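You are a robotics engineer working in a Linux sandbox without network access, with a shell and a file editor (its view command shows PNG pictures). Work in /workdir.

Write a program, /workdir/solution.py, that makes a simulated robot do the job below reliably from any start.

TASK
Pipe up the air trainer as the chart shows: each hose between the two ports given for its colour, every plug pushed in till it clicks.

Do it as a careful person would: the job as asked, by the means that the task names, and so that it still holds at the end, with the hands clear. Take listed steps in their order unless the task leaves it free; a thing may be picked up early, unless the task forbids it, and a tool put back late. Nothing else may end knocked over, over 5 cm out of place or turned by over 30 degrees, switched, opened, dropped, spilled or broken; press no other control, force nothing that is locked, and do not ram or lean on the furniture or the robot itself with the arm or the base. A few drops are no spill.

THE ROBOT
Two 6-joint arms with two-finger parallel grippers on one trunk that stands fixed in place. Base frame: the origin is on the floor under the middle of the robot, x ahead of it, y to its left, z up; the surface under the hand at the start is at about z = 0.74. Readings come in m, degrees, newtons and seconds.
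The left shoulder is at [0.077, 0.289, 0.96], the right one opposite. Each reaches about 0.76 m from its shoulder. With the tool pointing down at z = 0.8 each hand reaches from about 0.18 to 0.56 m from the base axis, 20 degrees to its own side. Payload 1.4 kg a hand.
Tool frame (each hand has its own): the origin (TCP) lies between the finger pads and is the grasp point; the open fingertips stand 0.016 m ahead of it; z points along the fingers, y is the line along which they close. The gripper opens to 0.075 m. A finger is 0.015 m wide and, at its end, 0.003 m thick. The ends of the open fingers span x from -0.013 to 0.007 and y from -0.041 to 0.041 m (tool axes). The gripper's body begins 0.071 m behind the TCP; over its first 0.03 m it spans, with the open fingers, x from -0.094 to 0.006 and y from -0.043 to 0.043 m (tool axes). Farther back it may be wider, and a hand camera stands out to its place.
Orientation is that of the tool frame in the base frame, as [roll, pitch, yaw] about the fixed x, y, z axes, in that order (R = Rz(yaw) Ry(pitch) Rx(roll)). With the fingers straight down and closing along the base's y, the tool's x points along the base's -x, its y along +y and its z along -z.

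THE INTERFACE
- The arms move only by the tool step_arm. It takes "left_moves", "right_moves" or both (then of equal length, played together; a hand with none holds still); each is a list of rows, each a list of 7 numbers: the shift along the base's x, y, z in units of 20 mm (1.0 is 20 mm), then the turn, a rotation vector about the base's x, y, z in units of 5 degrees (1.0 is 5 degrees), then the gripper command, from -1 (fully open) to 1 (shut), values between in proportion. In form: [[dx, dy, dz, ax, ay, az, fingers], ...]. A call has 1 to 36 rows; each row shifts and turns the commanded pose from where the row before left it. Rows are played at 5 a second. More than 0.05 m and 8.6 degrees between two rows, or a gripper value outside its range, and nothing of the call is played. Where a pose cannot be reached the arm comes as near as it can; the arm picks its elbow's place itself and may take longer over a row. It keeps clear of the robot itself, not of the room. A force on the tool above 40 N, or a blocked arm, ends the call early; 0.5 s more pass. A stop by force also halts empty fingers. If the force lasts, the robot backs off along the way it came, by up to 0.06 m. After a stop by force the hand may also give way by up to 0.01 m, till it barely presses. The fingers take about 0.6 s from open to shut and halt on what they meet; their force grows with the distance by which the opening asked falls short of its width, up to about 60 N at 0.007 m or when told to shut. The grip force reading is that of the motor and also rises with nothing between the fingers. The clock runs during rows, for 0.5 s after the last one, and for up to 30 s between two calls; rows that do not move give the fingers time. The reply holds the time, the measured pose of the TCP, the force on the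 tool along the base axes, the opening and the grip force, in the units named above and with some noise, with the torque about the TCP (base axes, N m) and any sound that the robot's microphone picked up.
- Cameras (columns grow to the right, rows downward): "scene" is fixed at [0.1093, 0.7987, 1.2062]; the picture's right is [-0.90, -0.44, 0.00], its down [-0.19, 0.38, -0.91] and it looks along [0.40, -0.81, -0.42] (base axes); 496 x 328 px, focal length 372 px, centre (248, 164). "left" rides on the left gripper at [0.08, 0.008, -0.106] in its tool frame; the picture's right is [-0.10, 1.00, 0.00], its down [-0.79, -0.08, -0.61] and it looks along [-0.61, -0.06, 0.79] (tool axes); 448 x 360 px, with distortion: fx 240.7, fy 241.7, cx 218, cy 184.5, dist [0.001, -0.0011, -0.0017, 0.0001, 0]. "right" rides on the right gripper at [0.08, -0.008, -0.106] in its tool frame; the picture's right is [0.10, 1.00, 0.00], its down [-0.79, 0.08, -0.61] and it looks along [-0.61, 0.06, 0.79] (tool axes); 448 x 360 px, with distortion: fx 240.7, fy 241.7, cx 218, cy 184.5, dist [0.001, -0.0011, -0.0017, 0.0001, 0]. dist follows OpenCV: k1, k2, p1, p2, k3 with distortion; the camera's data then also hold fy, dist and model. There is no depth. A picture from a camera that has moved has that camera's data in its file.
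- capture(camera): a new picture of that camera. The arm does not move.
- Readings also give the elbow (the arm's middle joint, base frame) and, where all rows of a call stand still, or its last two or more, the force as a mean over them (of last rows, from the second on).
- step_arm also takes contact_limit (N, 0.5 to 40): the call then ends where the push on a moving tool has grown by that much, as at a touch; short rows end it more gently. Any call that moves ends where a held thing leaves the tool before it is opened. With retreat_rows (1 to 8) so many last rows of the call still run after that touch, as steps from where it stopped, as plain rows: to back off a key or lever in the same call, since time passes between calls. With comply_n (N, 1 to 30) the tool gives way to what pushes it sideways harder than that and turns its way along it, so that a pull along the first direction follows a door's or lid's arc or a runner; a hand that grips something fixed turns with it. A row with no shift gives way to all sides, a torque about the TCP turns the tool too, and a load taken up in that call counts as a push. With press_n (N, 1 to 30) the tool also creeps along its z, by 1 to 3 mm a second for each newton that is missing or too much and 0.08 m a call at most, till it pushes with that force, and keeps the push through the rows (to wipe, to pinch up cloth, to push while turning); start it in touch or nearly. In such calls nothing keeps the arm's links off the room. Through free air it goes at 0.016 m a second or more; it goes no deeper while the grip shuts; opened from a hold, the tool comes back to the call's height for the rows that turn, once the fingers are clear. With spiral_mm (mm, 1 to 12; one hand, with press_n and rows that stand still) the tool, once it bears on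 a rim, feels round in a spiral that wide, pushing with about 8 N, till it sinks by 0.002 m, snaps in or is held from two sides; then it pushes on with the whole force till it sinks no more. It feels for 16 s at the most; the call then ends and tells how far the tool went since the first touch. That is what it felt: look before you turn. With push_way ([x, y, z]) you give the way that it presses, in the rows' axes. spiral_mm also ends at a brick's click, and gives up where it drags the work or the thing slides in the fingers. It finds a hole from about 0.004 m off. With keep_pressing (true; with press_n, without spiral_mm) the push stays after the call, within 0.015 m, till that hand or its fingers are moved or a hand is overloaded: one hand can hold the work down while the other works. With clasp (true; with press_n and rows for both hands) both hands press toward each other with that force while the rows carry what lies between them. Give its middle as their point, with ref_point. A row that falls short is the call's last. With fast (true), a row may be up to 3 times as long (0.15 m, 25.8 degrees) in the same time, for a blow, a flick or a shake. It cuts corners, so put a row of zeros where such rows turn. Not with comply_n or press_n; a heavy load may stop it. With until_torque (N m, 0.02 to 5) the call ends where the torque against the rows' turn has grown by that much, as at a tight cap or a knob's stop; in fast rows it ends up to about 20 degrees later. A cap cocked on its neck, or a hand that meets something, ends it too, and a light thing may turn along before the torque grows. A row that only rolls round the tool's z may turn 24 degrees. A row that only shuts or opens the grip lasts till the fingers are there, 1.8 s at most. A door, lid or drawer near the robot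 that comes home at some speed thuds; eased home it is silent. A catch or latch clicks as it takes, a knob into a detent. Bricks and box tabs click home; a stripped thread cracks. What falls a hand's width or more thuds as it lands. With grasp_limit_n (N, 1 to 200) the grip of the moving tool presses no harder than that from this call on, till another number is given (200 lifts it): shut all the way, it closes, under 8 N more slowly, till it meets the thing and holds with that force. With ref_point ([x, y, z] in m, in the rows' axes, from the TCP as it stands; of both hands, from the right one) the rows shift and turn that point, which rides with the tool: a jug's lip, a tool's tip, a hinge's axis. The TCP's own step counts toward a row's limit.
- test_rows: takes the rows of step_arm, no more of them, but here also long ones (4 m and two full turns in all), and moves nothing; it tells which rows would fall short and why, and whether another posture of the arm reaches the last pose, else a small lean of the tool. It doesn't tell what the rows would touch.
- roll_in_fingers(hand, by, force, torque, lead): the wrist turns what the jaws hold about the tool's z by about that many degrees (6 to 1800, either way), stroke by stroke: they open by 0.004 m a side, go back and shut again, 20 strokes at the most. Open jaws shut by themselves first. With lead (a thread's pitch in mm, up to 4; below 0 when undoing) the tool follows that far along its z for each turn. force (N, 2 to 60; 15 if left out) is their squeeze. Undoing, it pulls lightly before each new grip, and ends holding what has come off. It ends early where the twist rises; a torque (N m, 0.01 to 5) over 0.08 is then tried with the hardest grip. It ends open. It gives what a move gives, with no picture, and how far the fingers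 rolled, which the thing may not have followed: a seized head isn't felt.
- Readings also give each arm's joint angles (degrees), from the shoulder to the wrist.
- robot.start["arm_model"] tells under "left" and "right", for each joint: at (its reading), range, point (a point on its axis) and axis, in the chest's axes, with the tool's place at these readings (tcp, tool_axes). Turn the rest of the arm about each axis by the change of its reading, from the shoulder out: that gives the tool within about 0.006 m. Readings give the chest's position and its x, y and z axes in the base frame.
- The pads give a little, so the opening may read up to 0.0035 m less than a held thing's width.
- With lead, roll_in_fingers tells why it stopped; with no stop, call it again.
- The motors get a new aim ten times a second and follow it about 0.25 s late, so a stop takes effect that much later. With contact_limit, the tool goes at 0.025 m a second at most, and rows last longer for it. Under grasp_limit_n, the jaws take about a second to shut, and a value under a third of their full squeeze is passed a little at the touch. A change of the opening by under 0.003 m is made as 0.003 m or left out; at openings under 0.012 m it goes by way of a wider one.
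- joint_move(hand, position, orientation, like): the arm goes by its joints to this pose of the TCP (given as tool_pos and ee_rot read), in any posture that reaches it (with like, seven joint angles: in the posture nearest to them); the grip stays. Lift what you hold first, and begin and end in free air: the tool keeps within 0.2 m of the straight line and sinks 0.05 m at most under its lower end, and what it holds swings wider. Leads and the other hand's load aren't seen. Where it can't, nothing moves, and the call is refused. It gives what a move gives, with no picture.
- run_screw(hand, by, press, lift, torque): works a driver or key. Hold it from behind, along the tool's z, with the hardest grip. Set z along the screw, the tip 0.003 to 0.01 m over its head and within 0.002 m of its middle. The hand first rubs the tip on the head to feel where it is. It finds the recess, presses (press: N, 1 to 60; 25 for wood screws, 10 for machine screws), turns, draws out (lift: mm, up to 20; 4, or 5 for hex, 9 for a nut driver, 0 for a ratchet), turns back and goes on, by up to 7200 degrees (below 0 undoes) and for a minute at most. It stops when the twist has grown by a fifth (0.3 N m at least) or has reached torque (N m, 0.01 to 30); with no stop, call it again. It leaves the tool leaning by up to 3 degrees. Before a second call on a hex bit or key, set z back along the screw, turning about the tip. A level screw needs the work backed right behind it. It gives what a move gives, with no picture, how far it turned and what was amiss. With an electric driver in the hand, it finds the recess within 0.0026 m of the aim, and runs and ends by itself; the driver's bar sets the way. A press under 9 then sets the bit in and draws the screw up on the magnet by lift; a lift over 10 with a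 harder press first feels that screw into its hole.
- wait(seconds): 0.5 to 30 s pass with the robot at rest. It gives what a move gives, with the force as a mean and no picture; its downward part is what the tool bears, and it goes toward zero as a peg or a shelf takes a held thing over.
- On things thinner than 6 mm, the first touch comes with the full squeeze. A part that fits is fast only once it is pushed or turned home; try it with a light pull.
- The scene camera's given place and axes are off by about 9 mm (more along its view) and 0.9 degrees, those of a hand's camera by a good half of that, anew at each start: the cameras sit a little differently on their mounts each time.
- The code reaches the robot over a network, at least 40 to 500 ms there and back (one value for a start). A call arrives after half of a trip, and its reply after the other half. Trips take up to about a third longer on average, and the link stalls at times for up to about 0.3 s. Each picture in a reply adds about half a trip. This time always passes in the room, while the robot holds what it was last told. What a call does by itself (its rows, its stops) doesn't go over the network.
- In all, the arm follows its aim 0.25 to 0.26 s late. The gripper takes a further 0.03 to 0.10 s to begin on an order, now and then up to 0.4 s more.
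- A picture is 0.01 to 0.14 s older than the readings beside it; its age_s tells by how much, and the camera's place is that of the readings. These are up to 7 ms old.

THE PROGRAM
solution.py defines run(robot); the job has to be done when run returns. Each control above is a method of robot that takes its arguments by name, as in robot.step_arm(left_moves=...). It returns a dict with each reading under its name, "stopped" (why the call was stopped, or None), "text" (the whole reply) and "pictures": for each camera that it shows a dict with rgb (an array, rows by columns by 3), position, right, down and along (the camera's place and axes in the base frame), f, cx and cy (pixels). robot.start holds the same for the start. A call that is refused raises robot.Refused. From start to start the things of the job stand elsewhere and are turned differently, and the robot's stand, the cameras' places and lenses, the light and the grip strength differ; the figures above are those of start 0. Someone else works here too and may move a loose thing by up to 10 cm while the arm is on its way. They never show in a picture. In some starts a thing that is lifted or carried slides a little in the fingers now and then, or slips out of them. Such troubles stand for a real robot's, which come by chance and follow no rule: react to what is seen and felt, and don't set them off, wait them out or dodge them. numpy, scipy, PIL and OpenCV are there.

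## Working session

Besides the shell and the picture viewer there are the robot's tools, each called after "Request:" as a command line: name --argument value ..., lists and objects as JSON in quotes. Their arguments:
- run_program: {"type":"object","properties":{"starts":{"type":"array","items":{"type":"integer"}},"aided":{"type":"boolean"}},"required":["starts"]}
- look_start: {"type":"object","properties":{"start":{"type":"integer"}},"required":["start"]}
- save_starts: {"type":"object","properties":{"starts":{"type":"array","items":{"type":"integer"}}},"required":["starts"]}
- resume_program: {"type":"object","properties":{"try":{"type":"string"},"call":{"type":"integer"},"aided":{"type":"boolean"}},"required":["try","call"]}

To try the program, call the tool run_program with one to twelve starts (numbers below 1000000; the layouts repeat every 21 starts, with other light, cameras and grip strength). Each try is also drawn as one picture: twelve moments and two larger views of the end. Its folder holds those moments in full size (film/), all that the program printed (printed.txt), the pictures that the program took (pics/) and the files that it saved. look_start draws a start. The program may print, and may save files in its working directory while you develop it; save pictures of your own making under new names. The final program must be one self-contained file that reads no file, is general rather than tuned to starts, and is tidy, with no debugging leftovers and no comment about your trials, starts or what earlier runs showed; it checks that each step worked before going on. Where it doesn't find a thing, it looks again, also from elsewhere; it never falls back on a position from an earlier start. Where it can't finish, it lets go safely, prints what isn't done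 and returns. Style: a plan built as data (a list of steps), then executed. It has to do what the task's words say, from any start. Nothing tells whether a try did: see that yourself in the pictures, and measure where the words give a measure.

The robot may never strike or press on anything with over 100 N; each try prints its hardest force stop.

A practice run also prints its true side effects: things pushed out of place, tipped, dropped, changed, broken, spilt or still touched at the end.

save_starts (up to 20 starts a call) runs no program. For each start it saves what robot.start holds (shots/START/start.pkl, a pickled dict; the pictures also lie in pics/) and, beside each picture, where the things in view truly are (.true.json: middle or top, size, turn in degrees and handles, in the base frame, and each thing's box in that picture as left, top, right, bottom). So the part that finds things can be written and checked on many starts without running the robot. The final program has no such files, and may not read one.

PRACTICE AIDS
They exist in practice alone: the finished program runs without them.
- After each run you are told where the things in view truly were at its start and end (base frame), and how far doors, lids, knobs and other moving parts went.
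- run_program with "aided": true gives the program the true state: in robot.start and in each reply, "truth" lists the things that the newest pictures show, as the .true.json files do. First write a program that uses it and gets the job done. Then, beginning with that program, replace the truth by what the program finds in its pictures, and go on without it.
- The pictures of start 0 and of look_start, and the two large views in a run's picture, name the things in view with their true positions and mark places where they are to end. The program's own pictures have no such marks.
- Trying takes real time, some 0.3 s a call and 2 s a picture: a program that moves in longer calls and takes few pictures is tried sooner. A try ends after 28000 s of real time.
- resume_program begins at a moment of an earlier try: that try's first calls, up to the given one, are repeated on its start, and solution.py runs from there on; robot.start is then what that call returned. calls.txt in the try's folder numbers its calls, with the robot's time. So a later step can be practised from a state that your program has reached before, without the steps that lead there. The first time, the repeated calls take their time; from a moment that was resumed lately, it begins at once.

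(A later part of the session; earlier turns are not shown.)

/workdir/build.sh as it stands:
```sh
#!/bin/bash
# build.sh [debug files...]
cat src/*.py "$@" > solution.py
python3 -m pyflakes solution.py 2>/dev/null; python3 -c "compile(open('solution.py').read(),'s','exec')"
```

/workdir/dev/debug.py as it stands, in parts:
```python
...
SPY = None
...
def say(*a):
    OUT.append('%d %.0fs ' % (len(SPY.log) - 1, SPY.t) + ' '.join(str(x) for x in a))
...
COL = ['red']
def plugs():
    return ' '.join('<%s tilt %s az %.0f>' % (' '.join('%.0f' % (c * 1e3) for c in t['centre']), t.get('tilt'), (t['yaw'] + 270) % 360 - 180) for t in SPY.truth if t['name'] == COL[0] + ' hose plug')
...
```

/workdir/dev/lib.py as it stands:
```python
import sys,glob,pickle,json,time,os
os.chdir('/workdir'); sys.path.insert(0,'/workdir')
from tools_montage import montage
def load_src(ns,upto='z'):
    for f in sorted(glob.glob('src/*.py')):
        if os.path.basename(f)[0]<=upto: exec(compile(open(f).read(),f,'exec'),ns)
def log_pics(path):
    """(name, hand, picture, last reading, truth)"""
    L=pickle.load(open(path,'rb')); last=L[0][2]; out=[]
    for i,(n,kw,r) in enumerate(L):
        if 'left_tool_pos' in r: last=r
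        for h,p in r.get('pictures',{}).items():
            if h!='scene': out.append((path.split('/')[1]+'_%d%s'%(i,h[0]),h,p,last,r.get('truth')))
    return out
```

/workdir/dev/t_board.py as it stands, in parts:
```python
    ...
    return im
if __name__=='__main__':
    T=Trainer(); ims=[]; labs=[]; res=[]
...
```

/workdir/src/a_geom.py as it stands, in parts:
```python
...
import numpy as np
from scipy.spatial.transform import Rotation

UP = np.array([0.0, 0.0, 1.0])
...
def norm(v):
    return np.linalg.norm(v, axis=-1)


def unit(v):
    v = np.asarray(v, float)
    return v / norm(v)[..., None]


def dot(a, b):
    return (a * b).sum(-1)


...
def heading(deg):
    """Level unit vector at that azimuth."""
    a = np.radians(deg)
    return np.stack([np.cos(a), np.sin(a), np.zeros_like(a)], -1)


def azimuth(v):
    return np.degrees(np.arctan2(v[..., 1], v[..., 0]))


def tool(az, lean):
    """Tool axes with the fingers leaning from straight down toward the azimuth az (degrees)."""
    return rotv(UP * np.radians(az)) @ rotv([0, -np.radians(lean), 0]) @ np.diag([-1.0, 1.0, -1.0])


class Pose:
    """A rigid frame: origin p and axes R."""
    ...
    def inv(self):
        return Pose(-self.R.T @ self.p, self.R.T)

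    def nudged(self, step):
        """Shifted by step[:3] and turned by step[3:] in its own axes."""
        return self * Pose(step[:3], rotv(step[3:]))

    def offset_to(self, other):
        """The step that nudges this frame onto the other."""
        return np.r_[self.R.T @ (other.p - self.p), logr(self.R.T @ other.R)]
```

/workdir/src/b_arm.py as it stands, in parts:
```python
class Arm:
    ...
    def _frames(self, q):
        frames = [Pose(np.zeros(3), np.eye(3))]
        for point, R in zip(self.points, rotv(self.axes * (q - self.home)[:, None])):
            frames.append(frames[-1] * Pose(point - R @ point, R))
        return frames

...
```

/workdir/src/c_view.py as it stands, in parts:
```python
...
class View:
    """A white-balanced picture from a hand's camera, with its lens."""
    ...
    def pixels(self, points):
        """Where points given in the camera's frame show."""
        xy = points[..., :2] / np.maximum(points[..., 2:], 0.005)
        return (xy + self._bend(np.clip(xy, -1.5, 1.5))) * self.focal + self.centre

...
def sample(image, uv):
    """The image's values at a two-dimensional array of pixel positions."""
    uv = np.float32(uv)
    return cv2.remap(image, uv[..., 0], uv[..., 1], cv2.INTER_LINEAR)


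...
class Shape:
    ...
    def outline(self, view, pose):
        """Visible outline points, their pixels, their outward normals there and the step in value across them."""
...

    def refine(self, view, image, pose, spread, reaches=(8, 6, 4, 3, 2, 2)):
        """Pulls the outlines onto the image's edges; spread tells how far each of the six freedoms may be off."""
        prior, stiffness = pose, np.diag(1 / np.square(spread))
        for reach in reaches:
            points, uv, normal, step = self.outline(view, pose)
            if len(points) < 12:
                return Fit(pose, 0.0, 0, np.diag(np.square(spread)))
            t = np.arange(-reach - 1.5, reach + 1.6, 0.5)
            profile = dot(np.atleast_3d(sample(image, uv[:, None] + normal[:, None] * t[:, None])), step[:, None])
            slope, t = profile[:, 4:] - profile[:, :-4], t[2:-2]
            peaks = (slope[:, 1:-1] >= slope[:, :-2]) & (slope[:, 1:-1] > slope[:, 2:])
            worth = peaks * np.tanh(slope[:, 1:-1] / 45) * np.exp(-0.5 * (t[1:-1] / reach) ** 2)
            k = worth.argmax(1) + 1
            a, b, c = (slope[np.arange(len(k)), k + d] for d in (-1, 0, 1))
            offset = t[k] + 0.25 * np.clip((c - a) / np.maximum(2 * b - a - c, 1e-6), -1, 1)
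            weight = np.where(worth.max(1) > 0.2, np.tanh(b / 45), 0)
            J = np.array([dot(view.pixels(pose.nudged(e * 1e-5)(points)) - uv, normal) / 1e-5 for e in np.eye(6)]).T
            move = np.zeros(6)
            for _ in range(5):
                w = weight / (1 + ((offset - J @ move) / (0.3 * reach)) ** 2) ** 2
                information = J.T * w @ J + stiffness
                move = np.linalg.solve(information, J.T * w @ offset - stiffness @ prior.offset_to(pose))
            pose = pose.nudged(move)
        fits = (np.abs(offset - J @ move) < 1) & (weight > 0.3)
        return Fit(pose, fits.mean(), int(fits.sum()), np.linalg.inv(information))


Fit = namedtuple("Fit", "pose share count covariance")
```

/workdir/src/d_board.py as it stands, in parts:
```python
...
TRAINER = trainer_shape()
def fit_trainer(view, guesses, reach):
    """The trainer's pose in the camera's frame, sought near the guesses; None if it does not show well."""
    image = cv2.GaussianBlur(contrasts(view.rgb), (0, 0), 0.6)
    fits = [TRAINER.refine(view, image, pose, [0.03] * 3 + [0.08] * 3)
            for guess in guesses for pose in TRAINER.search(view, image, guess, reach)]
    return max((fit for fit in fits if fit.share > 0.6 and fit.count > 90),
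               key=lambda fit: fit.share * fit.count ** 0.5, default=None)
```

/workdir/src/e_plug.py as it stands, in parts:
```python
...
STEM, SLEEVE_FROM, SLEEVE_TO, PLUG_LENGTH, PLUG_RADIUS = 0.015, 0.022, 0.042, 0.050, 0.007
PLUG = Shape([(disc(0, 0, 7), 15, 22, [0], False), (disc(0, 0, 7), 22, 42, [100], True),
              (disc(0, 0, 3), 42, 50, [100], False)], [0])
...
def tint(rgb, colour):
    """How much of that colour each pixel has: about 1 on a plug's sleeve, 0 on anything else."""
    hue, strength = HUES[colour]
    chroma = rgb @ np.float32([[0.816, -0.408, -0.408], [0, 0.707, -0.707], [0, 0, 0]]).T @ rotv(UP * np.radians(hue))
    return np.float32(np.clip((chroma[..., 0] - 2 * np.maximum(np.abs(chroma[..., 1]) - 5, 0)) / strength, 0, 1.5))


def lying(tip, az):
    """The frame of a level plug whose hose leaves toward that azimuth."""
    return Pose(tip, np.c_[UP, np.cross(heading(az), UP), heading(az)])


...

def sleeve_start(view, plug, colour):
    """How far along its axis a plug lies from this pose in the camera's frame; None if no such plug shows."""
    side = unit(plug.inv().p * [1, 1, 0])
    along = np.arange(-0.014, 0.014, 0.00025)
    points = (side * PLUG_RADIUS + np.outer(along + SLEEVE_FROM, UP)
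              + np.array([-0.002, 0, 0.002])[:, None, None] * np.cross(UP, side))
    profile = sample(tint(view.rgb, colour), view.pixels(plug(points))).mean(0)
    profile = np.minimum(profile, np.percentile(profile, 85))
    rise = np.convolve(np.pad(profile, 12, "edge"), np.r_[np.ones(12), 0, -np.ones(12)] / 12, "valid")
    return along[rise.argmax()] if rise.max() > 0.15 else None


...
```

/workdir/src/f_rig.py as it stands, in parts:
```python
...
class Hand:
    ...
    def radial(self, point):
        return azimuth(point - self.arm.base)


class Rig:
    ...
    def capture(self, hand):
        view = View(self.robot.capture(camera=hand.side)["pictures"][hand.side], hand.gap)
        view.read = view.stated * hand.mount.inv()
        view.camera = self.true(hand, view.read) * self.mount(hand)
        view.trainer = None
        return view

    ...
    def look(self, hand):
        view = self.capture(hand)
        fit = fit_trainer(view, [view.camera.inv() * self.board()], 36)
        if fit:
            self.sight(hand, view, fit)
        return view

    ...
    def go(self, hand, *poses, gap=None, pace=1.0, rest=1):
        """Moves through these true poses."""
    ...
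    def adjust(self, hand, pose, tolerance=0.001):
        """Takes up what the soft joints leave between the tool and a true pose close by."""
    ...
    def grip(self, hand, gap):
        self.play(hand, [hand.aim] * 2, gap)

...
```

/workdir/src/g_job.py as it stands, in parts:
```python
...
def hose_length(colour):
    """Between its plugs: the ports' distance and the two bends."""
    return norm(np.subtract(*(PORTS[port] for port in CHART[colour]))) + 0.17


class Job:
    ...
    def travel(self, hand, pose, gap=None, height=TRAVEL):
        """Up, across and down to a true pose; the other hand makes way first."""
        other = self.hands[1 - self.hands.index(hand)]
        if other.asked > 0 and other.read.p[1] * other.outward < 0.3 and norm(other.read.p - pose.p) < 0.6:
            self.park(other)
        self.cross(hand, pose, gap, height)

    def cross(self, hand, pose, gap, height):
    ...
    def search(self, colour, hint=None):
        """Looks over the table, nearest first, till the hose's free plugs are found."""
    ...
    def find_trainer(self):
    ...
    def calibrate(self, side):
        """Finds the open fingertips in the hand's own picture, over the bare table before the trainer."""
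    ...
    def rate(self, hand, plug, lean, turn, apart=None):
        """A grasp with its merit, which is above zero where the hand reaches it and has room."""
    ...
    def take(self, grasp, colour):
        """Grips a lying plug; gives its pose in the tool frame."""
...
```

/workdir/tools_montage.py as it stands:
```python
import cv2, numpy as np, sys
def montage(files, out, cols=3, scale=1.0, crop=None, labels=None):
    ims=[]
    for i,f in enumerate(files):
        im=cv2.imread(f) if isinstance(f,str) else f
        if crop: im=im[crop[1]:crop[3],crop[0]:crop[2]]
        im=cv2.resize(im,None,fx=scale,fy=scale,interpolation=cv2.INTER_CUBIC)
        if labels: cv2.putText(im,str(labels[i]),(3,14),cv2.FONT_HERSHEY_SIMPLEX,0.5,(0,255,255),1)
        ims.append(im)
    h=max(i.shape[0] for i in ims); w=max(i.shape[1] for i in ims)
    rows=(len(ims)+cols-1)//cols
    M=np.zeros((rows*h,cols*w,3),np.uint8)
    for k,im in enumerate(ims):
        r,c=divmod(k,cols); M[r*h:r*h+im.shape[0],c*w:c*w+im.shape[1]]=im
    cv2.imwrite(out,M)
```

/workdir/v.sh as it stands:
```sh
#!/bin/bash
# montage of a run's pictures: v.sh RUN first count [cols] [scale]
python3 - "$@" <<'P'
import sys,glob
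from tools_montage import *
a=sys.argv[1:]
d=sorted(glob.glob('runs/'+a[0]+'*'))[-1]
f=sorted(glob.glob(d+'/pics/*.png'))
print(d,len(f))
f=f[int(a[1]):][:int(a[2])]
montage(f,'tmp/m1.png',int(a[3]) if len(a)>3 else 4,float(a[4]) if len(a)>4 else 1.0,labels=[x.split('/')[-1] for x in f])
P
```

```bash
cd /workdir; python3 - <<'E'
import pickle
L=pickle.load(open('runs/016_start1/log.pkl','rb'))
for i in (45,72):
    n,kw,r=L[i]
    print(n,list(r.keys()))
    for t in r.get('truth',[]):
        if 'red' in t['name']: print(t)
print(L[61][2]['text'])
E
```

```text
step_arm ['stopped', 'text', 't', 'left_tool_pos', 'left_ee_rot', 'left_contact_force', 'left_wrist_torque', 'left_opening', 'left_grip_force', 'left_joint angles', 'left_elbow', 'right_tool_pos', 'right_ee_rot', 'right_contact_force', 'right_wrist_torque', 'right_opening', 'right_grip_force', 'right_joint angles', 'right_elbow', "right joints allow a turn about the tool's z of", 'chest position', 'chest axes', 'truth', 'pictures']
{'name': 'red hose', 'centre': [0.351, 0.179, 0.872], 'corners': [[0.383, 0.186, 0.866], [0.309, 0.203, 0.771], [0.314, 0.143, 0.932], [0.383, 0.176, 0.893]], 'top_z': 0.952}
{'name': 'red hose plug', 'centre': [0.291, 0.203, 0.757], 'size': [0.014, 0.014, 0.05], 'yaw': -174.0, 'tilt': 53, 'foot_top_z': [0.736, 0.778]}
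{'name': 'red hose plug', 'centre': [0.313, 0.142, 0.909], 'size': [0.014, 0.014, 0.05], 'yaw': -45.0, 'tilt': 3, 'foot_top_z': [0.884, 0.935]}
capture ['stopped', 'text', 'taken', 'truth', 'pictures']
{'name': 'red hose', 'centre': [0.489, 0.129, 0.824], 'corners': [[0.517, 0.167, 0.826], [0.429, 0.093, 0.77], [0.429, 0.093, 0.77], [0.535, 0.145, 0.84]], 'top_z': 0.858}
{'name': 'red hose plug', 'centre': [0.417, 0.079, 0.757], 'size': [0.014, 0.014, 0.05], 'yaw': -59.0, 'tilt': 53, 'foot_top_z': [0.734, 0.779]}
{'name': 'red hose plug', 'centre': [0.475, 0.095, 0.812], 'size': [0.014, 0.014, 0.05], 'yaw': -47.0, 'tilt': 1, 'foot_top_z': [0.787, 0.837]}
t: 100.5
left_tool_pos: [0.4528, 0.3991, 0.9372]
left_ee_rot: [-180.0, 9.4, -164.5]
left_contact_force: [-0.6, -0.1, 0.5]
left_wrist_torque: [0.03, 0.02, 0.01]
left_opening: 0.0048
left_grip_force: 0.1
left_joint angles: [-14.2, 31.2, 0.0, 73.5, 65.8, 90.2, 1.2]
left_elbow: [0.2118, 0.3389, 1.1859]
right_tool_pos: [0.46, 0.0847, 0.8102]
right_ee_rot: [179.1, 58.9, -136.2]
right_contact_force: [2.6, 2.9, 19.5]
right_wrist_torque: [0.22, -0.19, -0.02]
right_opening: 0.0129
right_grip_force: 54.2
right_joint angles: [43.6, 42.5, 0.0, 107.7, -29.1, 88.9, -0.1]
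right_elbow: [0.204, -0.1632, 1.155]
right joints allow a turn about the tool's z of: [120.0, -120.0]
chest position: [-0.0001, 0.0001, 0.9598]
chest axes: [[1.0, 0.0, 0.0002], [0.0, 1.0, 0.0], [-0.0002, 0.0, 1.0]]
heard: snap
```

```bash
cd /workdir; cat > dev/e9.py <<'E'

def tr(colour):
    return sorted([t for t in SPY.truth if t['name']==colour+' hose plug'],key=lambda t:t['centre'][2])
def _run(robot):
    job=Job(robot); rig=job.rig
    job.find_trainer(); job.calibrate('left'); job.calibrate('right')
    for colour in COLS:
        COL[0]=colour
        job.search(colour)
        grasps=[job.rate(h,p,lean,0) for p in job.loose[colour] for h in job.hands for lean in (-15,0,10,20,30)]
        g=max(grasps,key=lambda g:g.merit-abs(g.lean)/150)
        held=job.take(g,colour); A=g.hand; B=job.hands[A is job.hands[0]]
        spot=np.array([0.38,0,0.84+hose_length(colour)])
        job.travel(A,Pose(spot,tool(A.radial(spot),65)),height=hose_length(colour)+0.05)
        def watch(n):
            for k in range(n):
                robot.wait(seconds=0.5); rig.capture(B) if k==0 else None; say('   watch',plugs())
        s=-B.outward
        rig.go(B,Pose([0.30,-s*0.2,0.92],tool(s*60,50)),gap=0.04)
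        rig.capture(A); say('   A',plugs()); watch(8)
        t=np.array(tr(colour)[0]['centre'])
        for az,back,lean,up in ((90,0.08,50,0.03),(45,0.08,50,0.03),(0,0.08,50,0.03),(45,0.04,60,0.01)):
            try:
                rig.go(B,Pose(t-heading(s*az)*back+UP*up,tool(s*az,lean)))
                rig.look(B); say('   view',az,plugs())
            except Trouble as e: say(e)
        t=np.array(tr(colour)[0]['centre'])
        pose=Pose(t+UP*0.011,tool(s*45,62))
        rig.adjust(B,pose+ -0.02*heading(s*45)); rig.look(B); say('   near',plugs())
        rig.adjust(B,pose); rig.look(B); say('   around',plugs())
        rig.grip(B,0); rig.look(B); say('   gripped',B.gap,plugs()); rig.capture(A)
        # the holder comes down, the taker goes up
        L=hose_length(colour)
        a=np.array([0.36,-s*-0.10,0.93]); 
        rig.go(A,Pose([0.36,s*0.08,1.0],tool(-s*45,45)),pace=0.6)
        rig.go(B,Pose([0.38,-s*0.02,0.80+L],tool(s*40,62)),pace=0.6)
        rig.go(A,Pose([0.37,s*0.06,0.90],tool(-s*45,45)),pace=0.6)
        rig.capture(A); rig.capture(B); say('   before release',plugs())
        rig.grip(A,0.05); say('   released',plugs())
        rig.go(A,Pose([0.30,s*0.16,0.92],tool(-s*60,50)))
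        A,B=B,A; watch(10)
        t=np.array(tr(colour)[0]['centre']); s=-s
        for az,back,lean,up in ((90,0.08,50,0.03),(45,0.08,50,0.03),(0,0.08,50,0.03),(45,0.04,60,0.01)):
            try:
                rig.go(B,Pose(t-heading(s*az)*back+UP*up,tool(s*az,lean)))
                rig.look(B); say('   view',az,plugs())
            except Trouble as e: say(e)
        rig.capture(A)
COLS=['red']
E
./build.sh dev/debug.py dev/e9.py
```

```text
(no output)
```

Request:
run_program --starts '[0,2]' --aided true

```text
start 0: the program ran to its end; ended at 126 s after 85 calls; force stops 0; side effects: air red hose a is still touched; picture: runs/017_start0/film.png
truly, at the start (base frame, m): blue hose middle [0.475, 0.349, 0.743]; blue hose plug middle [0.367, 0.392, 0.747], turned -98.0 degrees; blue hose plug middle [0.359, 0.337, 0.747], turned -98.0 degrees; green hose middle [0.51, 0.26, 0.743]; green hose plug middle [0.429, 0.292, 0.747], turned -97.0 degrees; green hose plug middle [0.422, 0.237, 0.747], turned -97.0 degrees; red hose middle [0.536, -0.309, 0.743]; red hose plug middle [0.447, -0.287, 0.747], turned -86.0 degrees; red hose plug middle [0.45, -0.342, 0.747], turned -86.0 degrees; yellow hose middle [0.502, -0.436, 0.743]; yellow hose plug middle [0.411, -0.42, 0.747], turned -82.0 degrees; yellow hose plug middle [0.418, -0.475, 0.747], turned -83.0 degrees; trainer push button middle [0.475, 0.04, 0.799], slid to -0.0 (shut 0.0, open 0.004)
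truly, at the end (base frame, m): blue hose middle [0.475, 0.349, 0.743]; blue hose plug middle [0.367, 0.392, 0.747], turned -98.0 degrees; blue hose plug middle [0.359, 0.337, 0.747], turned -98.0 degrees; green hose middle [0.51, 0.26, 0.743]; green hose plug middle [0.429, 0.292, 0.747], turned -97.0 degrees; green hose plug middle [0.422, 0.237, 0.747], turned -97.0 degrees; red hose middle [0.406, -0.01, 1.007]; red hose plug middle [0.381, 0.015, 1.066], turned -175.0 degrees; red hose plug middle [0.395, -0.02, 0.859], turned 30.0 degrees; trainer push button middle [0.475, 0.04, 0.799], slid to -0.0 (shut 0.0, open 0.004); piping chart middle [0.747, -0.103, 0.873], turned -96.0 degrees
truly, parts that move: trainer push button slides from 0 (shut) to 4 (open) mm: -0 at the start, -0 to -0 on the way, -0 at the end
84 124s    view 45 <381 15 1066 tilt 3 az -85> <395 -20 859 tilt 17 az 120>
85 124s real 296

start 2: the program ran to its end; ended at 151 s after 87 calls; force stops 0; side effects: air red hose a is still touched; picture: runs/017_start2/film.png
truly, at the start (base frame, m): blue hose middle [0.551, 0.393, 0.743]; blue hose plug middle [0.439, 0.425, 0.747], turned -92.0 degrees; blue hose plug middle [0.437, 0.369, 0.747], turned -92.0 degrees; green hose middle [0.413, 0.279, 0.743]; green hose plug middle [0.33, 0.313, 0.747], turned -94.0 degrees; green hose plug middle [0.326, 0.257, 0.747], turned -94.0 degrees; red hose middle [0.577, -0.249, 0.743]; red hose plug middle [0.481, -0.24, 0.747], turned -65.0 degrees; red hose plug middle [0.505, -0.291, 0.747], turned -65.0 degrees; yellow hose middle [0.405, -0.375, 0.743]; yellow hose plug middle [0.315, -0.394, 0.747], turned -61.0 degrees; yellow hose plug middle [0.342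, -0.443, 0.747], turned -61.0 degrees; trainer push button middle [0.475, 0.04, 0.799], slid to -0.0 (shut 0.0, open 0.004)
truly, at the end (base frame, m): blue hose middle [0.551, 0.393, 0.743]; blue hose plug middle [0.439, 0.425, 0.747], turned -92.0 degrees; blue hose plug middle [0.437, 0.369, 0.747], turned -92.0 degrees; green hose middle [0.413, 0.279, 0.743]; green hose plug middle [0.33, 0.313, 0.747], turned -94.0 degrees; green hose plug middle [0.326, 0.257, 0.747], turned -94.0 degrees; red hose middle [0.404, -0.012, 1.007]; red hose plug middle [0.381, 0.015, 1.066], turned 135.0 degrees; red hose plug middle [0.398, -0.026, 0.862], turned 47.0 degrees; yellow hose middle [0.405, -0.375, 0.743]; yellow hose plug middle [0.315, -0.394, 0.747], turned -61.0 degrees; yellow hose plug middle [0.342, -0.443, 0.747], turned -61.0 degrees; trainer push button middle [0.475, 0.04, 0.799], slid to -0.0 (shut 0.0, open 0.004)
truly, parts that move: trainer push button slides from 0 (shut) to 4 (open) mm: -0 at the start, -0 to -0 on the way, -0 at the end
86 149s    view 45 <381 15 1066 tilt 21 az -135> <398 -26 862 tilt 21 az 137>
87 149s real 332
```

```bash
cd /workdir; for s in 0 2; do echo == $s; tail -n +7 runs/017_start$s/trace.txt | cut -c1-200 | grep -v 'approaches\|sight'; done; ./v.sh 017_start0 11 16 4 0.8
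```

```text
== 0
20 37s > search red
20 37s < search  = None <447 -287 747 tilt 90 az 4> <450 -342 747 tilt 90 az 4>
20 37s > take G(1.00 right P(429.0 -344.5 746.5 az5) lean 0 turn 0) red
26 47s      touch_down [462.2, -341.1, 756.7] F [3.7, -1.0, 2.5] <447 -287 747 tilt 90 az 4> <450 -342 747 tilt 90 az 4>
28 48s < take  = P(34.2 0.0 9.0 az-180) <447 -287 747 tilt 90 az 4> <450 -342 747 tilt 90 az 3>
31 57s    A <355 51 891 tilt 19 az -89> <378 5 1101 tilt 27 az 44>
33 58s    watch <447 46 885 tilt 4 az -108> <378 5 1100 tilt 27 az 44>
34 60s    watch <380 43 883 tilt 13 az -97> <378 5 1100 tilt 27 az 44>
35 61s    watch <380 62 885 tilt 12 az -94> <378 5 1100 tilt 27 az 44>
36 62s    watch <413 64 883 tilt 4 az -100> <377 5 1100 tilt 27 az 44>
37 63s    watch <427 42 882 tilt 4 az -105> <377 5 1100 tilt 27 az 44>
38 64s    watch <410 33 881 tilt 8 az -103> <377 5 1100 tilt 27 az 44>
39 66s    watch <393 50 882 tilt 9 az -99> <377 5 1101 tilt 27 az 44>
40 67s    watch <396 66 884 tilt 8 az -98> <377 5 1101 tilt 27 az 44>
42 69s    view 90 <397 62 883 tilt 8 az -98> <377 5 1101 tilt 27 az 44>
44 72s    view 45 <405 50 882 tilt 6 az -100> <377 5 1101 tilt 27 az 44>
46 75s    view 0 <405 50 882 tilt 6 az -101> <377 5 1101 tilt 27 az 44>
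48 78s    view 45 <405 50 882 tilt 6 az -101> <377 5 1101 tilt 27 az 44>
52 83s    near <405 49 882 tilt 6 az -101> <377 5 1101 tilt 27 az 44>
55 86s    around <405 49 882 tilt 6 az -101> <377 5 1101 tilt 27 az 44>
57 88s    gripped 0.0129 <405 50 882 tilt 3 az -90> <377 5 1101 tilt 27 az 44>
63 96s    before release <381 15 1064 tilt 3 az -85> <368 -61 887 tilt 46 az 45>
64 98s    released <381 15 1064 tilt 3 az -85> <378 -52 867 tilt 16 az 113>
67 101s    watch <381 15 1065 tilt 3 az -85> <378 -26 861 tilt 20 az 115>
68 103s    watch <381 15 1065 tilt 3 az -85> <417 -10 859 tilt 17 az 124>
69 104s    watch <381 15 1065 tilt 3 az -85> <405 -29 860 tilt 14 az 122>
70 105s    watch <381 15 1065 tilt 3 az -85> <379 -25 860 tilt 20 az 116>
71 106s    watch <381 15 1065 tilt 3 az -85> <391 -15 858 tilt 19 az 118>
72 107s    watch <381 15 1065 tilt 3 az -85> <410 -18 859 tilt 16 az 122>
73 109s    watch <381 15 1065 tilt 3 az -85> <399 -21 859 tilt 17 az 121>
74 110s    watch <381 15 1065 tilt 3 az -85> <393 -20 859 tilt 18 az 119>
75 111s    watch <381 15 1066 tilt 3 az -85> <394 -20 859 tilt 18 az 119>
76 112s    watch <381 15 1066 tilt 3 az -85> <397 -20 859 tilt 17 az 120>
78 114s    view 90 <381 15 1066 tilt 3 az -85> <395 -20 859 tilt 17 az 120>
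80 118s    view 45 <381 15 1066 tilt 3 az -85> <395 -20 859 tilt 17 az 120>
82 121s    view 0 <381 15 1066 tilt 3 az -85> <395 -20 859 tilt 17 az 120>
84 124s    view 45 <381 15 1066 tilt 3 az -85> <395 -20 859 tilt 17 az 120>
85 124s real 296
== 2
23 49s > search red
23 49s < search  = None <481 -240 747 tilt 90 az 25> <505 -291 747 tilt 90 az 25>
23 49s > take G(1.00 right P(483.3 -301.2 745.8 az25) lean 0 turn 0) red
28 60s      touch_down [514.1, -285.9, 756.7] F [8.0, -0.2, 2.7] <481 -240 747 tilt 90 az 25> <505 -291 747 tilt 90 az 25>
30 61s < take  = P(33.7 -0.0 9.1 az-180) <481 -240 747 tilt 90 az 25> <504 -288 747 tilt 90 az 23>
33 69s    A <379 4 1098 tilt 27 az 43>
35 71s    watch <429 45 880 tilt 21 az -144> <379 4 1098 tilt 27 az 43>
36 73s    watch <446 34 881 tilt 16 az -146> <379 4 1098 tilt 27 az 43>
37 75s    watch <410 38 879 tilt 23 az -144> <379 4 1098 tilt 27 az 43>
38 76s    watch <417 52 880 tilt 23 az -140> <379 4 1098 tilt 27 az 43>
39 78s    watch <430 27 879 tilt 17 az -147> <379 4 1098 tilt 27 az 43>
40 79s    watch <406 53 881 tilt 26 az -139> <379 4 1098 tilt 27 az 43>
41 80s    watch <433 36 880 tilt 18 az -145> <379 4 1098 tilt 27 az 43>
42 82s    watch <413 37 879 tilt 22 az -144> <379 4 1098 tilt 27 az 43>
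44 84s    view 90 <420 40 879 tilt 21 az -143> <379 4 1098 tilt 27 az 43>
46 87s    view 45 <420 40 879 tilt 21 az -143> <379 4 1098 tilt 27 az 43>
48 91s    view 0 <420 40 879 tilt 21 az -143> <379 4 1098 tilt 27 az 43>
50 95s    view 45 <420 41 880 tilt 21 az -143> <379 4 1098 tilt 27 az 43>
54 101s    near <420 41 880 tilt 21 az -143> <379 4 1099 tilt 27 az 43>
57 104s    around <420 40 880 tilt 21 az -143> <379 4 1099 tilt 27 az 43>
59 107s    gripped 0.0133 <420 40 881 tilt 21 az -141> <379 4 1099 tilt 27 az 43>
65 116s    before release <381 16 1064 tilt 21 az -136> <368 -62 886 tilt 46 az 45>
66 119s    released <381 16 1064 tilt 21 az -136> <377 -56 870 tilt 20 az 130>
69 122s    watch <381 16 1064 tilt 21 az -136> <388 -42 865 tilt 20 az 134>
70 124s    watch <381 16 1065 tilt 21 az -136> <415 -26 863 tilt 19 az 140>
71 126s    watch <381 16 1065 tilt 21 az -136> <383 -26 863 tilt 24 az 133>
72 127s    watch <381 16 1065 tilt 21 az -136> <410 -27 863 tilt 19 az 139>
73 128s    watch <381 16 1065 tilt 21 az -136> <393 -25 862 tilt 22 az 135>
74 130s    watch <381 15 1065 tilt 21 az -136> <403 -26 863 tilt 20 az 138>
75 131s    watch <381 15 1065 tilt 21 az -135> <395 -25 862 tilt 22 az 136>
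76 133s    watch <381 15 1065 tilt 21 az -135> <398 -26 862 tilt 21 az 137>
77 134s    watch <381 15 1065 tilt 21 az -135> <398 -26 862 tilt 21 az 137>
78 135s    watch <381 15 1065 tilt 21 az -135> <398 -26 862 tilt 21 az 137>
80 138s    view 90 <381 15 1065 tilt 21 az -135> <398 -26 862 tilt 21 az 137>
82 141s    view 45 <381 15 1065 tilt 21 az -135> <398 -26 862 tilt 21 az 137>
84 145s    view 0 <381 15 1066 tilt 21 az -135> <398 -26 862 tilt 21 az 137>
86 149s    view 45 <381 15 1066 tilt 21 az -135> <398 -26 862 tilt 21 az 137>
87 149s real 332
runs/017_start0 32
```

View /workdir/tmp/m1.png

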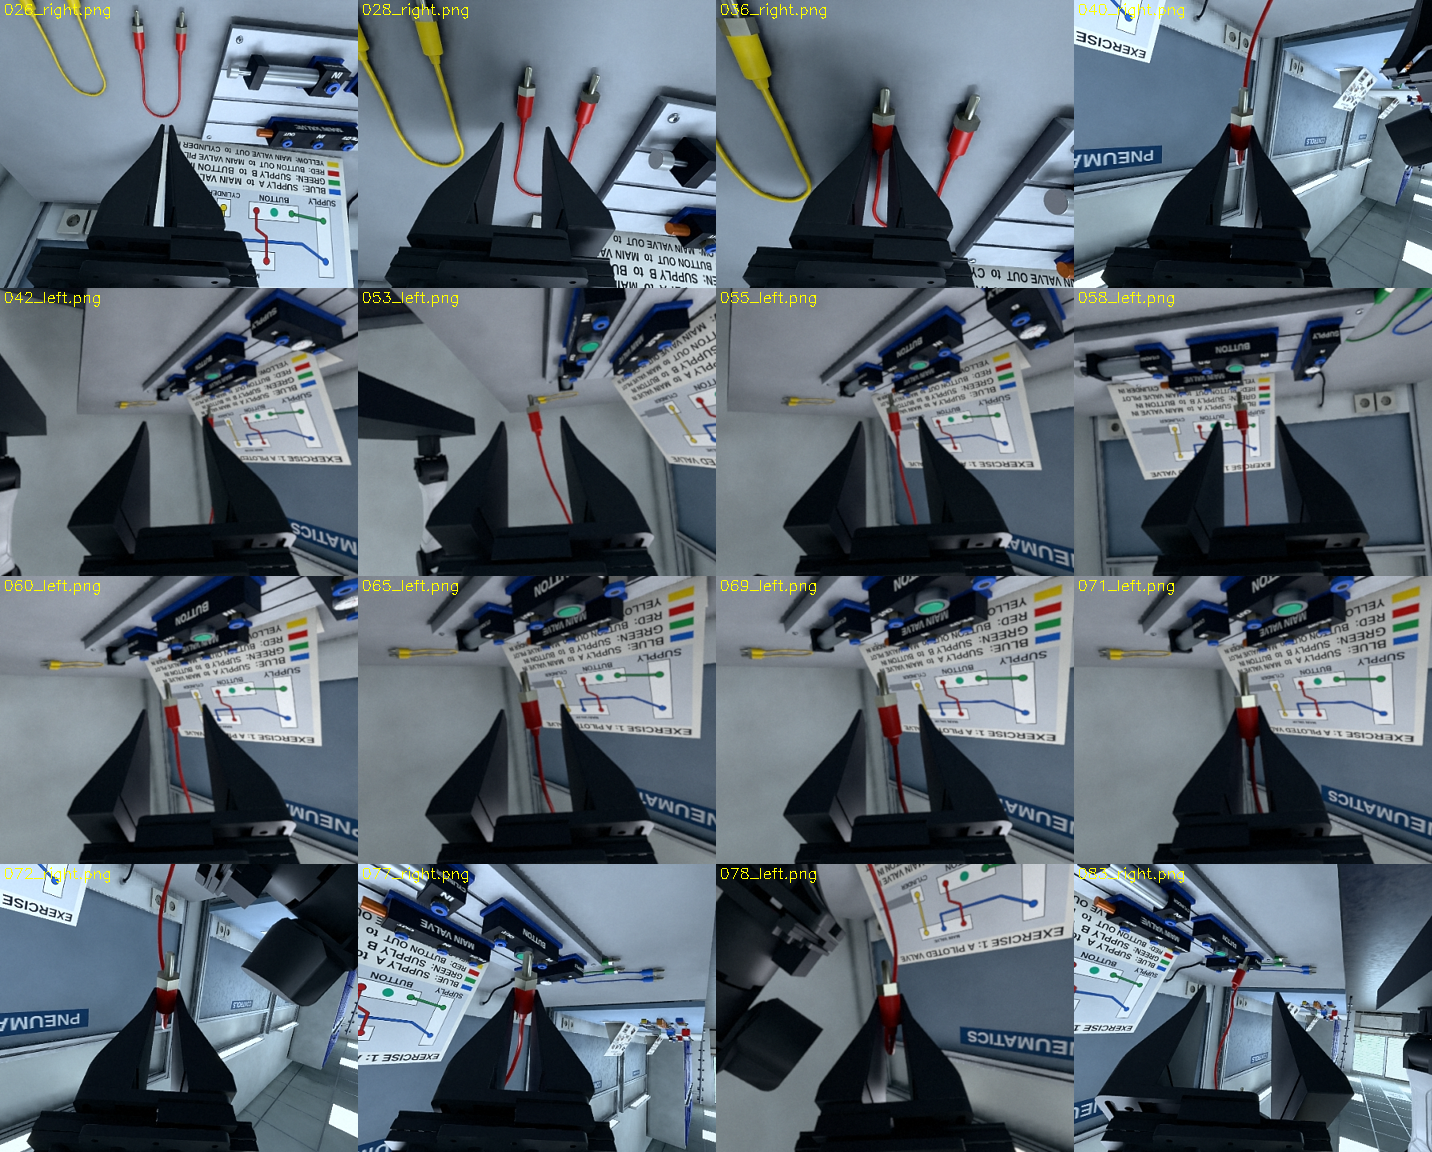

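View /workdir/runs/017_start0/film.png

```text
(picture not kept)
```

```bash
cd /workdir; mkdir -p old; cp -r src old/src_v1; cp solution.py old/e9_solution.py; cat > dev/replay.py <<'E'
"""replay a run's log through a solution file; dumps views"""
import pickle,sys,os,types
def replay(sol,run):
    ns={}; exec(compile(open(sol).read(),sol,'exec'),ns)
    L=pickle.load(open(run+'/log.pkl','rb'))
    class Ref(Exception): pass
    class R:
        start=L[0][2]; Refused=Ref; i=0
        def __getattr__(s,n):
            def call(**kw):
                R.i+=1
                if R.i>=len(L): raise KeyboardInterrupt
                assert L[R.i][0]==n,(R.i,n,L[R.i][0])
                return L[R.i][2]
            return call
    views=[]; cap=ns['Rig'].capture
    def capture(self,hand):
        v=cap(self,hand); views.append((R.i,hand.side,v,L[R.i][2])); return v
    ns['Rig'].capture=capture
    cwd=os.getcwd(); os.chdir('/tmp'); ns['run'](R()); os.chdir(cwd)
    return [dict(i=i,side=s,pic=r['pictures'][s],gap=v.gap,cam=(v.camera.p,v.camera.R),truth=r.get('truth')) for i,s,v,r in views]
if __name__=='__main__':
    for run in sys.argv[2:]:
        V=replay(sys.argv[1],run); pickle.dump(V,open(run+'/views.pkl','wb')); print([(v['i'],v['side'][0]) for v in V])
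E
python3 dev/replay.py old/e9_solution.py runs/017_start0 runs/017_start2
```

```text
84 124s    view 45 <381 15 1066 tilt 3 az -85> <395 -20 859 tilt 17 az 120>
85 124s real 14
[(3, 'l'), (5, 'l'), (7, 'l'), (9, 'l'), (11, 'l'), (14, 'r'), (16, 'r'), (18, 'r'), (20, 'r'), (22, 'r'), (28, 'r'), (31, 'r'), (33, 'l'), (42, 'l'), (44, 'l'), (46, 'l'), (48, 'l'), (52, 'l'), (55, 'l'), (57, 'l'), (58, 'r'), (62, 'r'), (63, 'l'), (67, 'r'), (78, 'r'), (80, 'r'), (82, 'r'), (84, 'r'), (85, 'l')]
86 149s    view 45 <381 15 1066 tilt 21 az -135> <398 -26 862 tilt 21 az 137>
87 149s real 16
[(3, 'l'), (5, 'l'), (7, 'l'), (9, 'l'), (11, 'l'), (13, 'r'), (15, 'r'), (17, 'r'), (19, 'r'), (21, 'r'), (23, 'r'), (25, 'r'), (30, 'r'), (33, 'r'), (35, 'l'), (44, 'l'), (46, 'l'), (48, 'l'), (50, 'l'), (54, 'l'), (57, 'l'), (59, 'l'), (60, 'r'), (64, 'r'), (65, 'l'), (69, 'r'), (80, 'r'), (82, 'r'), (84, 'r'), (86, 'r'), (87, 'l')]
```

```bash
cd /workdir; python3 - <<'E'
s=open('src/c_view.py').read()
a=s.index("    def refine(self"); b=s.index("Fit = namedtuple")
s=s[:a]+'''    def edges(self, view, image, pose, reach):
        """For each outline point: pixels to the image's nearest edge, its weight, and the pixels per nudge."""
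        points, uv, normal, step = self.outline(view, pose)
        if not len(points):
            return np.zeros((0, 8))
        t = np.arange(-reach - 1.5, reach + 1.6, 0.5)
        profile = dot(np.atleast_3d(sample(image, uv[:, None] + normal[:, None] * t[:, None])), step[:, None])
        slope, t = profile[:, 4:] - profile[:, :-4], t[2:-2]
        peaks = (slope[:, 1:-1] >= slope[:, :-2]) & (slope[:, 1:-1] > slope[:, 2:])
        worth = peaks * np.tanh(slope[:, 1:-1] / 45) * np.exp(-0.5 * (t[1:-1] / reach) ** 2)
        k = worth.argmax(1) + 1
        a, b, c = (slope[np.arange(len(k)), k + d] for d in (-1, 0, 1))
        offset = t[k] + 0.25 * np.clip((c - a) / np.maximum(2 * b - a - c, 1e-6), -1, 1)
        J = [dot(view.pixels(pose.nudged(e * 1e-5)(points)) - uv, normal) / 1e-5 for e in np.eye(6)]
        return np.array([offset, np.where(worth.max(1) > 0.2, np.tanh(b / 45), 0), *J]).T

    def refine(self, sights, pose, spread, reaches):
        """Pulls the outlines onto the edges of each (view, image, camera).

        spread tells how far each of the pose's six freedoms may be off.
        """
        prior, stiffness = pose, np.diag(1 / np.square(spread))
        for reach in reaches:
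            edges = np.vstack([self.edges(view, image, camera.inv() * pose, reach) for view, image, camera in sights])
            if len(edges) < 12:
                return Fit(pose, 0.0, 0, np.diag(np.square(spread)))
            offset, weight, J, move = edges[:, 0], edges[:, 1], edges[:, 2:], np.zeros(6)
            for _ in range(5):
                w = weight / (1 + ((offset - J @ move) / (0.3 * reach)) ** 2) ** 2
                information = J.T * w @ J + stiffness
                move = np.linalg.solve(information, J.T * w @ offset - stiffness @ prior.offset_to(pose))
            pose = pose.nudged(move)
        fits = (np.abs(offset - J @ move) < reach / 2) & (weight > 0.3)
        return Fit(pose, fits.mean(), int(fits.sum()), np.linalg.inv(information))


'''+s[b:]
open('src/c_view.py','w').write(s)
s=open('src/d_board.py').read()
s=s.replace("""    fits = [TRAINER.refine(view, image, pose, [0.03] * 3 + [0.08] * 3)
""","""    fits = [TRAINER.refine([(view, image, ORIGIN)], pose, [0.03] * 3 + [0.08] * 3, (8, 6, 4, 3, 2, 2))
""")
open('src/d_board.py','w').write(s)
s=open('src/a_geom.py').read()
s=s.replace("from scipy.spatial","from scipy import ndimage\nfrom scipy.spatial")+"\n\nORIGIN = Pose(np.zeros(3), np.eye(3))\n"
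open('src/a_geom.py','w').write(s)
s=open('src/b_arm.py').read()
s=s.replace("frames = [Pose(np.zeros(3), np.eye(3))]","frames = [ORIGIN]")
open('src/b_arm.py','w').write(s)
s=open('src/e_plug.py').read()
a=s.index("def lying(tip"); b=s.index("def sleeve_start")
s=s[:a]+'''def plug_at(middle, axis):
    """The frame of a plug with its sleeve's middle here and its hose leaving along the axis."""
    y = unit(np.cross(axis, UP) + [0, 1e-9, 0])
    return Pose(middle - axis * MIDDLE[2], np.c_[np.cross(y, axis), y, axis])


def fit_plug(views, colour, guess, spread):
    sights = [(view, cv2.GaussianBlur(tint(view.rgb, colour), (0, 0), 0.6) * 150, view.camera) for view in views]
    fit = PLUG.refine(sights, guess, spread, (5, 4, 3, 2.5, 2.5))
    return fit.pose if fit.share > 0.65 and fit.count > 16 * len(views) else None


def find_plugs(views, colour, centre, span, axes, spread):
    """The plugs of that colour that all views agree on, with sleeves within span of the centre; clearest first."""
    cell = 0.002
    grid = centre + np.stack(np.meshgrid(*(np.arange(-s, s + 1e-6, cell) for s in span), indexing="ij"), -1)
    masks = [np.clip(2 * tint(view.rgb, colour) - 0.4, 0, 1) for view in views]

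    def coloured(view, mask, points):
        local = view.camera.inv()(points.reshape(len(points), -1, 3))
        return (sample(mask, view.pixels(local)) * (norm(local) < 0.6)).reshape(points.shape[:-1])

    blobs = ndimage.gaussian_filter(np.min([coloured(*pair, grid) for pair in zip(views, masks)], 0), 0.0035 / cell)
    # (along, across, weight): coloured sleeve and hose, nothing coloured beside them or on the metal end
    marks = np.array([(s, w, 1 / 9) for s in (-7, 0, 7) for w in (-4, 0, 4)] + [(s, 0, 1 / 8) for s in (13, 17)]
                     + [(s, w, -1 / 8) for s in (-7, 0, 7) for w in (-11, 11)] + [(15, w, -1 / 8) for w in (-7, 7)]
                     + [(s, w, -1 / 8) for s in (-14, -18) for w in (-3, 0, 3)])
    guesses = []
    for middle in grid[(blobs == ndimage.maximum_filter(blobs, 9)) & (blobs > 0.55)][:200]:
        score = 0
        for view, mask in zip(views, masks):
            across = unit(np.cross(axes, middle - view.camera.p))
            points = middle + (marks[:, :1] * axes[:, None] + marks[:, 1:2] * across[:, None]) / 1000
            score = score + coloured(view, mask, points) @ marks[:, 2] / len(views)
        guesses.append((score.max(), plug_at(middle, axes[score.argmax()])))
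    found = []
    for score, guess in sorted(guesses, key=lambda pair: -pair[0])[:6]:
        plug = fit_plug(views, colour, guess, spread) if score > 0.55 else None
        if plug and all(norm(plug(MIDDLE) - other(MIDDLE)) > 0.01 for other in found):
            found.append(plug)
    return found


def lying_plugs(view, colour, height):
    """The plugs whose axes lie level at that height."""
    return find_plugs([view], colour, np.r_[view.camera.p[:2], height], (0.4, 0.4, 0),
                      heading(np.arange(0, 360, 6.0)), [0.001, 0.01, 0.01, 0.3, 0.02, 0.001])


def plugs_near(views, colour, centre, span):
    """The plugs that hang or lie in any way near the centre, from two or more views."""
    rise = np.linspace(-0.5, 1, 500)
    axes = heading(np.arange(len(rise)) * 137.508) * np.sqrt(1 - rise ** 2)[:, None] + np.outer(rise, UP)
    return find_plugs(views, colour, centre, span, axes, FREE)


'''+s[b:]
s=s.replace("HUES =","MIDDLE = UP * (SLEEVE_FROM + SLEEVE_TO) / 2\nFREE = [0.008] * 3 + [0.3, 0.3, 0.001]\nHUES =",1)
open('src/e_plug.py','w').write(s)
E
cat >> dev/lib.py <<'E'
def get_views(run):
    out={}
    for d in pickle.load(open(run+'/views.pkl','rb')):
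        v=View(d['pic'],d['gap']); v.camera=Pose(*d['cam']); v.truth=d['truth']; v.raw=d['pic']['rgb']; out[d['i']]=v
    return out
def draw_plug(v,plugs,zoom=4,half=40,at=None):
    im=cv2.resize(np.ascontiguousarray(v.raw[...,::-1]),None,fx=zoom,fy=zoom,interpolation=cv2.INTER_CUBIC)
    for p in plugs:
        loc=v.camera.inv()*p
        for q in list(PLUG.outline(v,loc)[1])+list(v.pixels(loc([[0,0,0],[0,0,0.05]]))):
            cv2.circle(im,tuple(int(round((c+.5)*zoom-.5)) for c in q),1,(255,255,255),-1)
    if half is None: return im
    c=v.pixels(v.camera.inv()(plugs[0](MIDDLE) if at is None else at)); x,y=(np.clip(c,half,v.size-half)*zoom).astype(int)
    return im[y-half*zoom:y+half*zoom,x-half*zoom:x+half*zoom]
E
cat > dev/t_hang.py <<'E'
exec(open('/workdir/dev/lib.py').read()); load_src(globals(),'e')
ims=[]
for run,groups in (('runs/017_start0',[(44,46,48,52),(78,80,82,84)]),('runs/017_start2',[(44,46,48,50),(80,82,84,86)])):
    V=get_views(run)
    for g in groups:
        t=min([t for t in V[g[-1]].truth if t['name']=='red hose plug'],key=lambda t:t['centre'][2])
        print('truth',t['centre'],t['tilt'])
        for sub in ((0,1),(1,2),(0,2),(0,2,3)):
            t0=time.time(); P=plugs_near([V[g[k]] for k in sub],'red',np.array([0.4,0.02,0.88]),(0.09,0.09,0.07))
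            print('  ',sub,'%.1fs'%(time.time()-t0),[((p([0,0,.025])*1e3).round(1).tolist(),round(np.degrees(np.arccos(p.R[2,2])),1),round(azimuth(p.R[:,2]))) for p in P])
        if P: ims+=[draw_plug(V[i],P,3) for i in g]
montage(ims,'tmp/m1.png',4)
V=get_views('runs/017_start0'); t0=time.time()
for c in ('red','yellow'): print([(p([0,0,.025]).round(4),azimuth(p.R[:,2]).round()) for p in lying_plugs(V[20],c,0.747)],time.time()-t0)
E
python3 dev/t_hang.py
```

```text
truth [0.405, 0.049, 0.882] 6
   (0, 1) 0.2s [([407.4, 49.1, 883.0], np.float64(9.9), 102)]
   (1, 2) 0.1s [([407.2, 49.1, 882.9], np.float64(9.7), 86)]
   (0, 2) 0.2s []
   (0, 2, 3) 0.2s []
truth [0.395, -0.02, 0.859] 17
   (0, 1) 0.1s [([397.7, -19.8, 860.1], np.float64(19.1), -60)]
   (1, 2) 0.1s [([398.0, -19.8, 860.3], np.float64(18.6), -62)]
   (0, 2) 0.1s [([397.7, -19.9, 860.3], np.float64(20.6), -48)]
   (0, 2, 3) 0.2s [([397.6, -19.6, 860.3], np.float64(18.6), -62)]
truth [0.42, 0.041, 0.88] 21
   (0, 1) 0.1s [([421.6, 40.4, 880.1], np.float64(23.4), -42)]
   (1, 2) 0.1s [([422.3, 39.5, 879.8], np.float64(22.4), -40)]
   (0, 2) 0.1s [([421.4, 39.5, 880.1], np.float64(20.1), -46)]
   (0, 2, 3) 0.2s [([421.7, 40.5, 880.0], np.float64(22.3), -40)]
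truth [0.398, -0.026, 0.862] 21
   (0, 1) 0.1s [([398.9, -25.9, 863.3], np.float64(24.0), -55)]
   (1, 2) 0.1s [([399.9, -25.7, 863.4], np.float64(21.0), -67)]
   (0, 2) 0.1s [([398.8, -25.8, 863.3], np.float64(22.3), -47)]
   (0, 2, 3) 0.2s [([398.8, -25.9, 863.1], np.float64(21.6), -45)]
[(array([ 0.4537, -0.3423,  0.7468]), np.float64(5.0)), (array([ 0.4499, -0.286 ,  0.7468]), np.float64(0.0))] 0.04169344902038574
[(array([0.6922, 0.0964, 0.7471]), np.float64(86.0))] 0.09411478042602539
```

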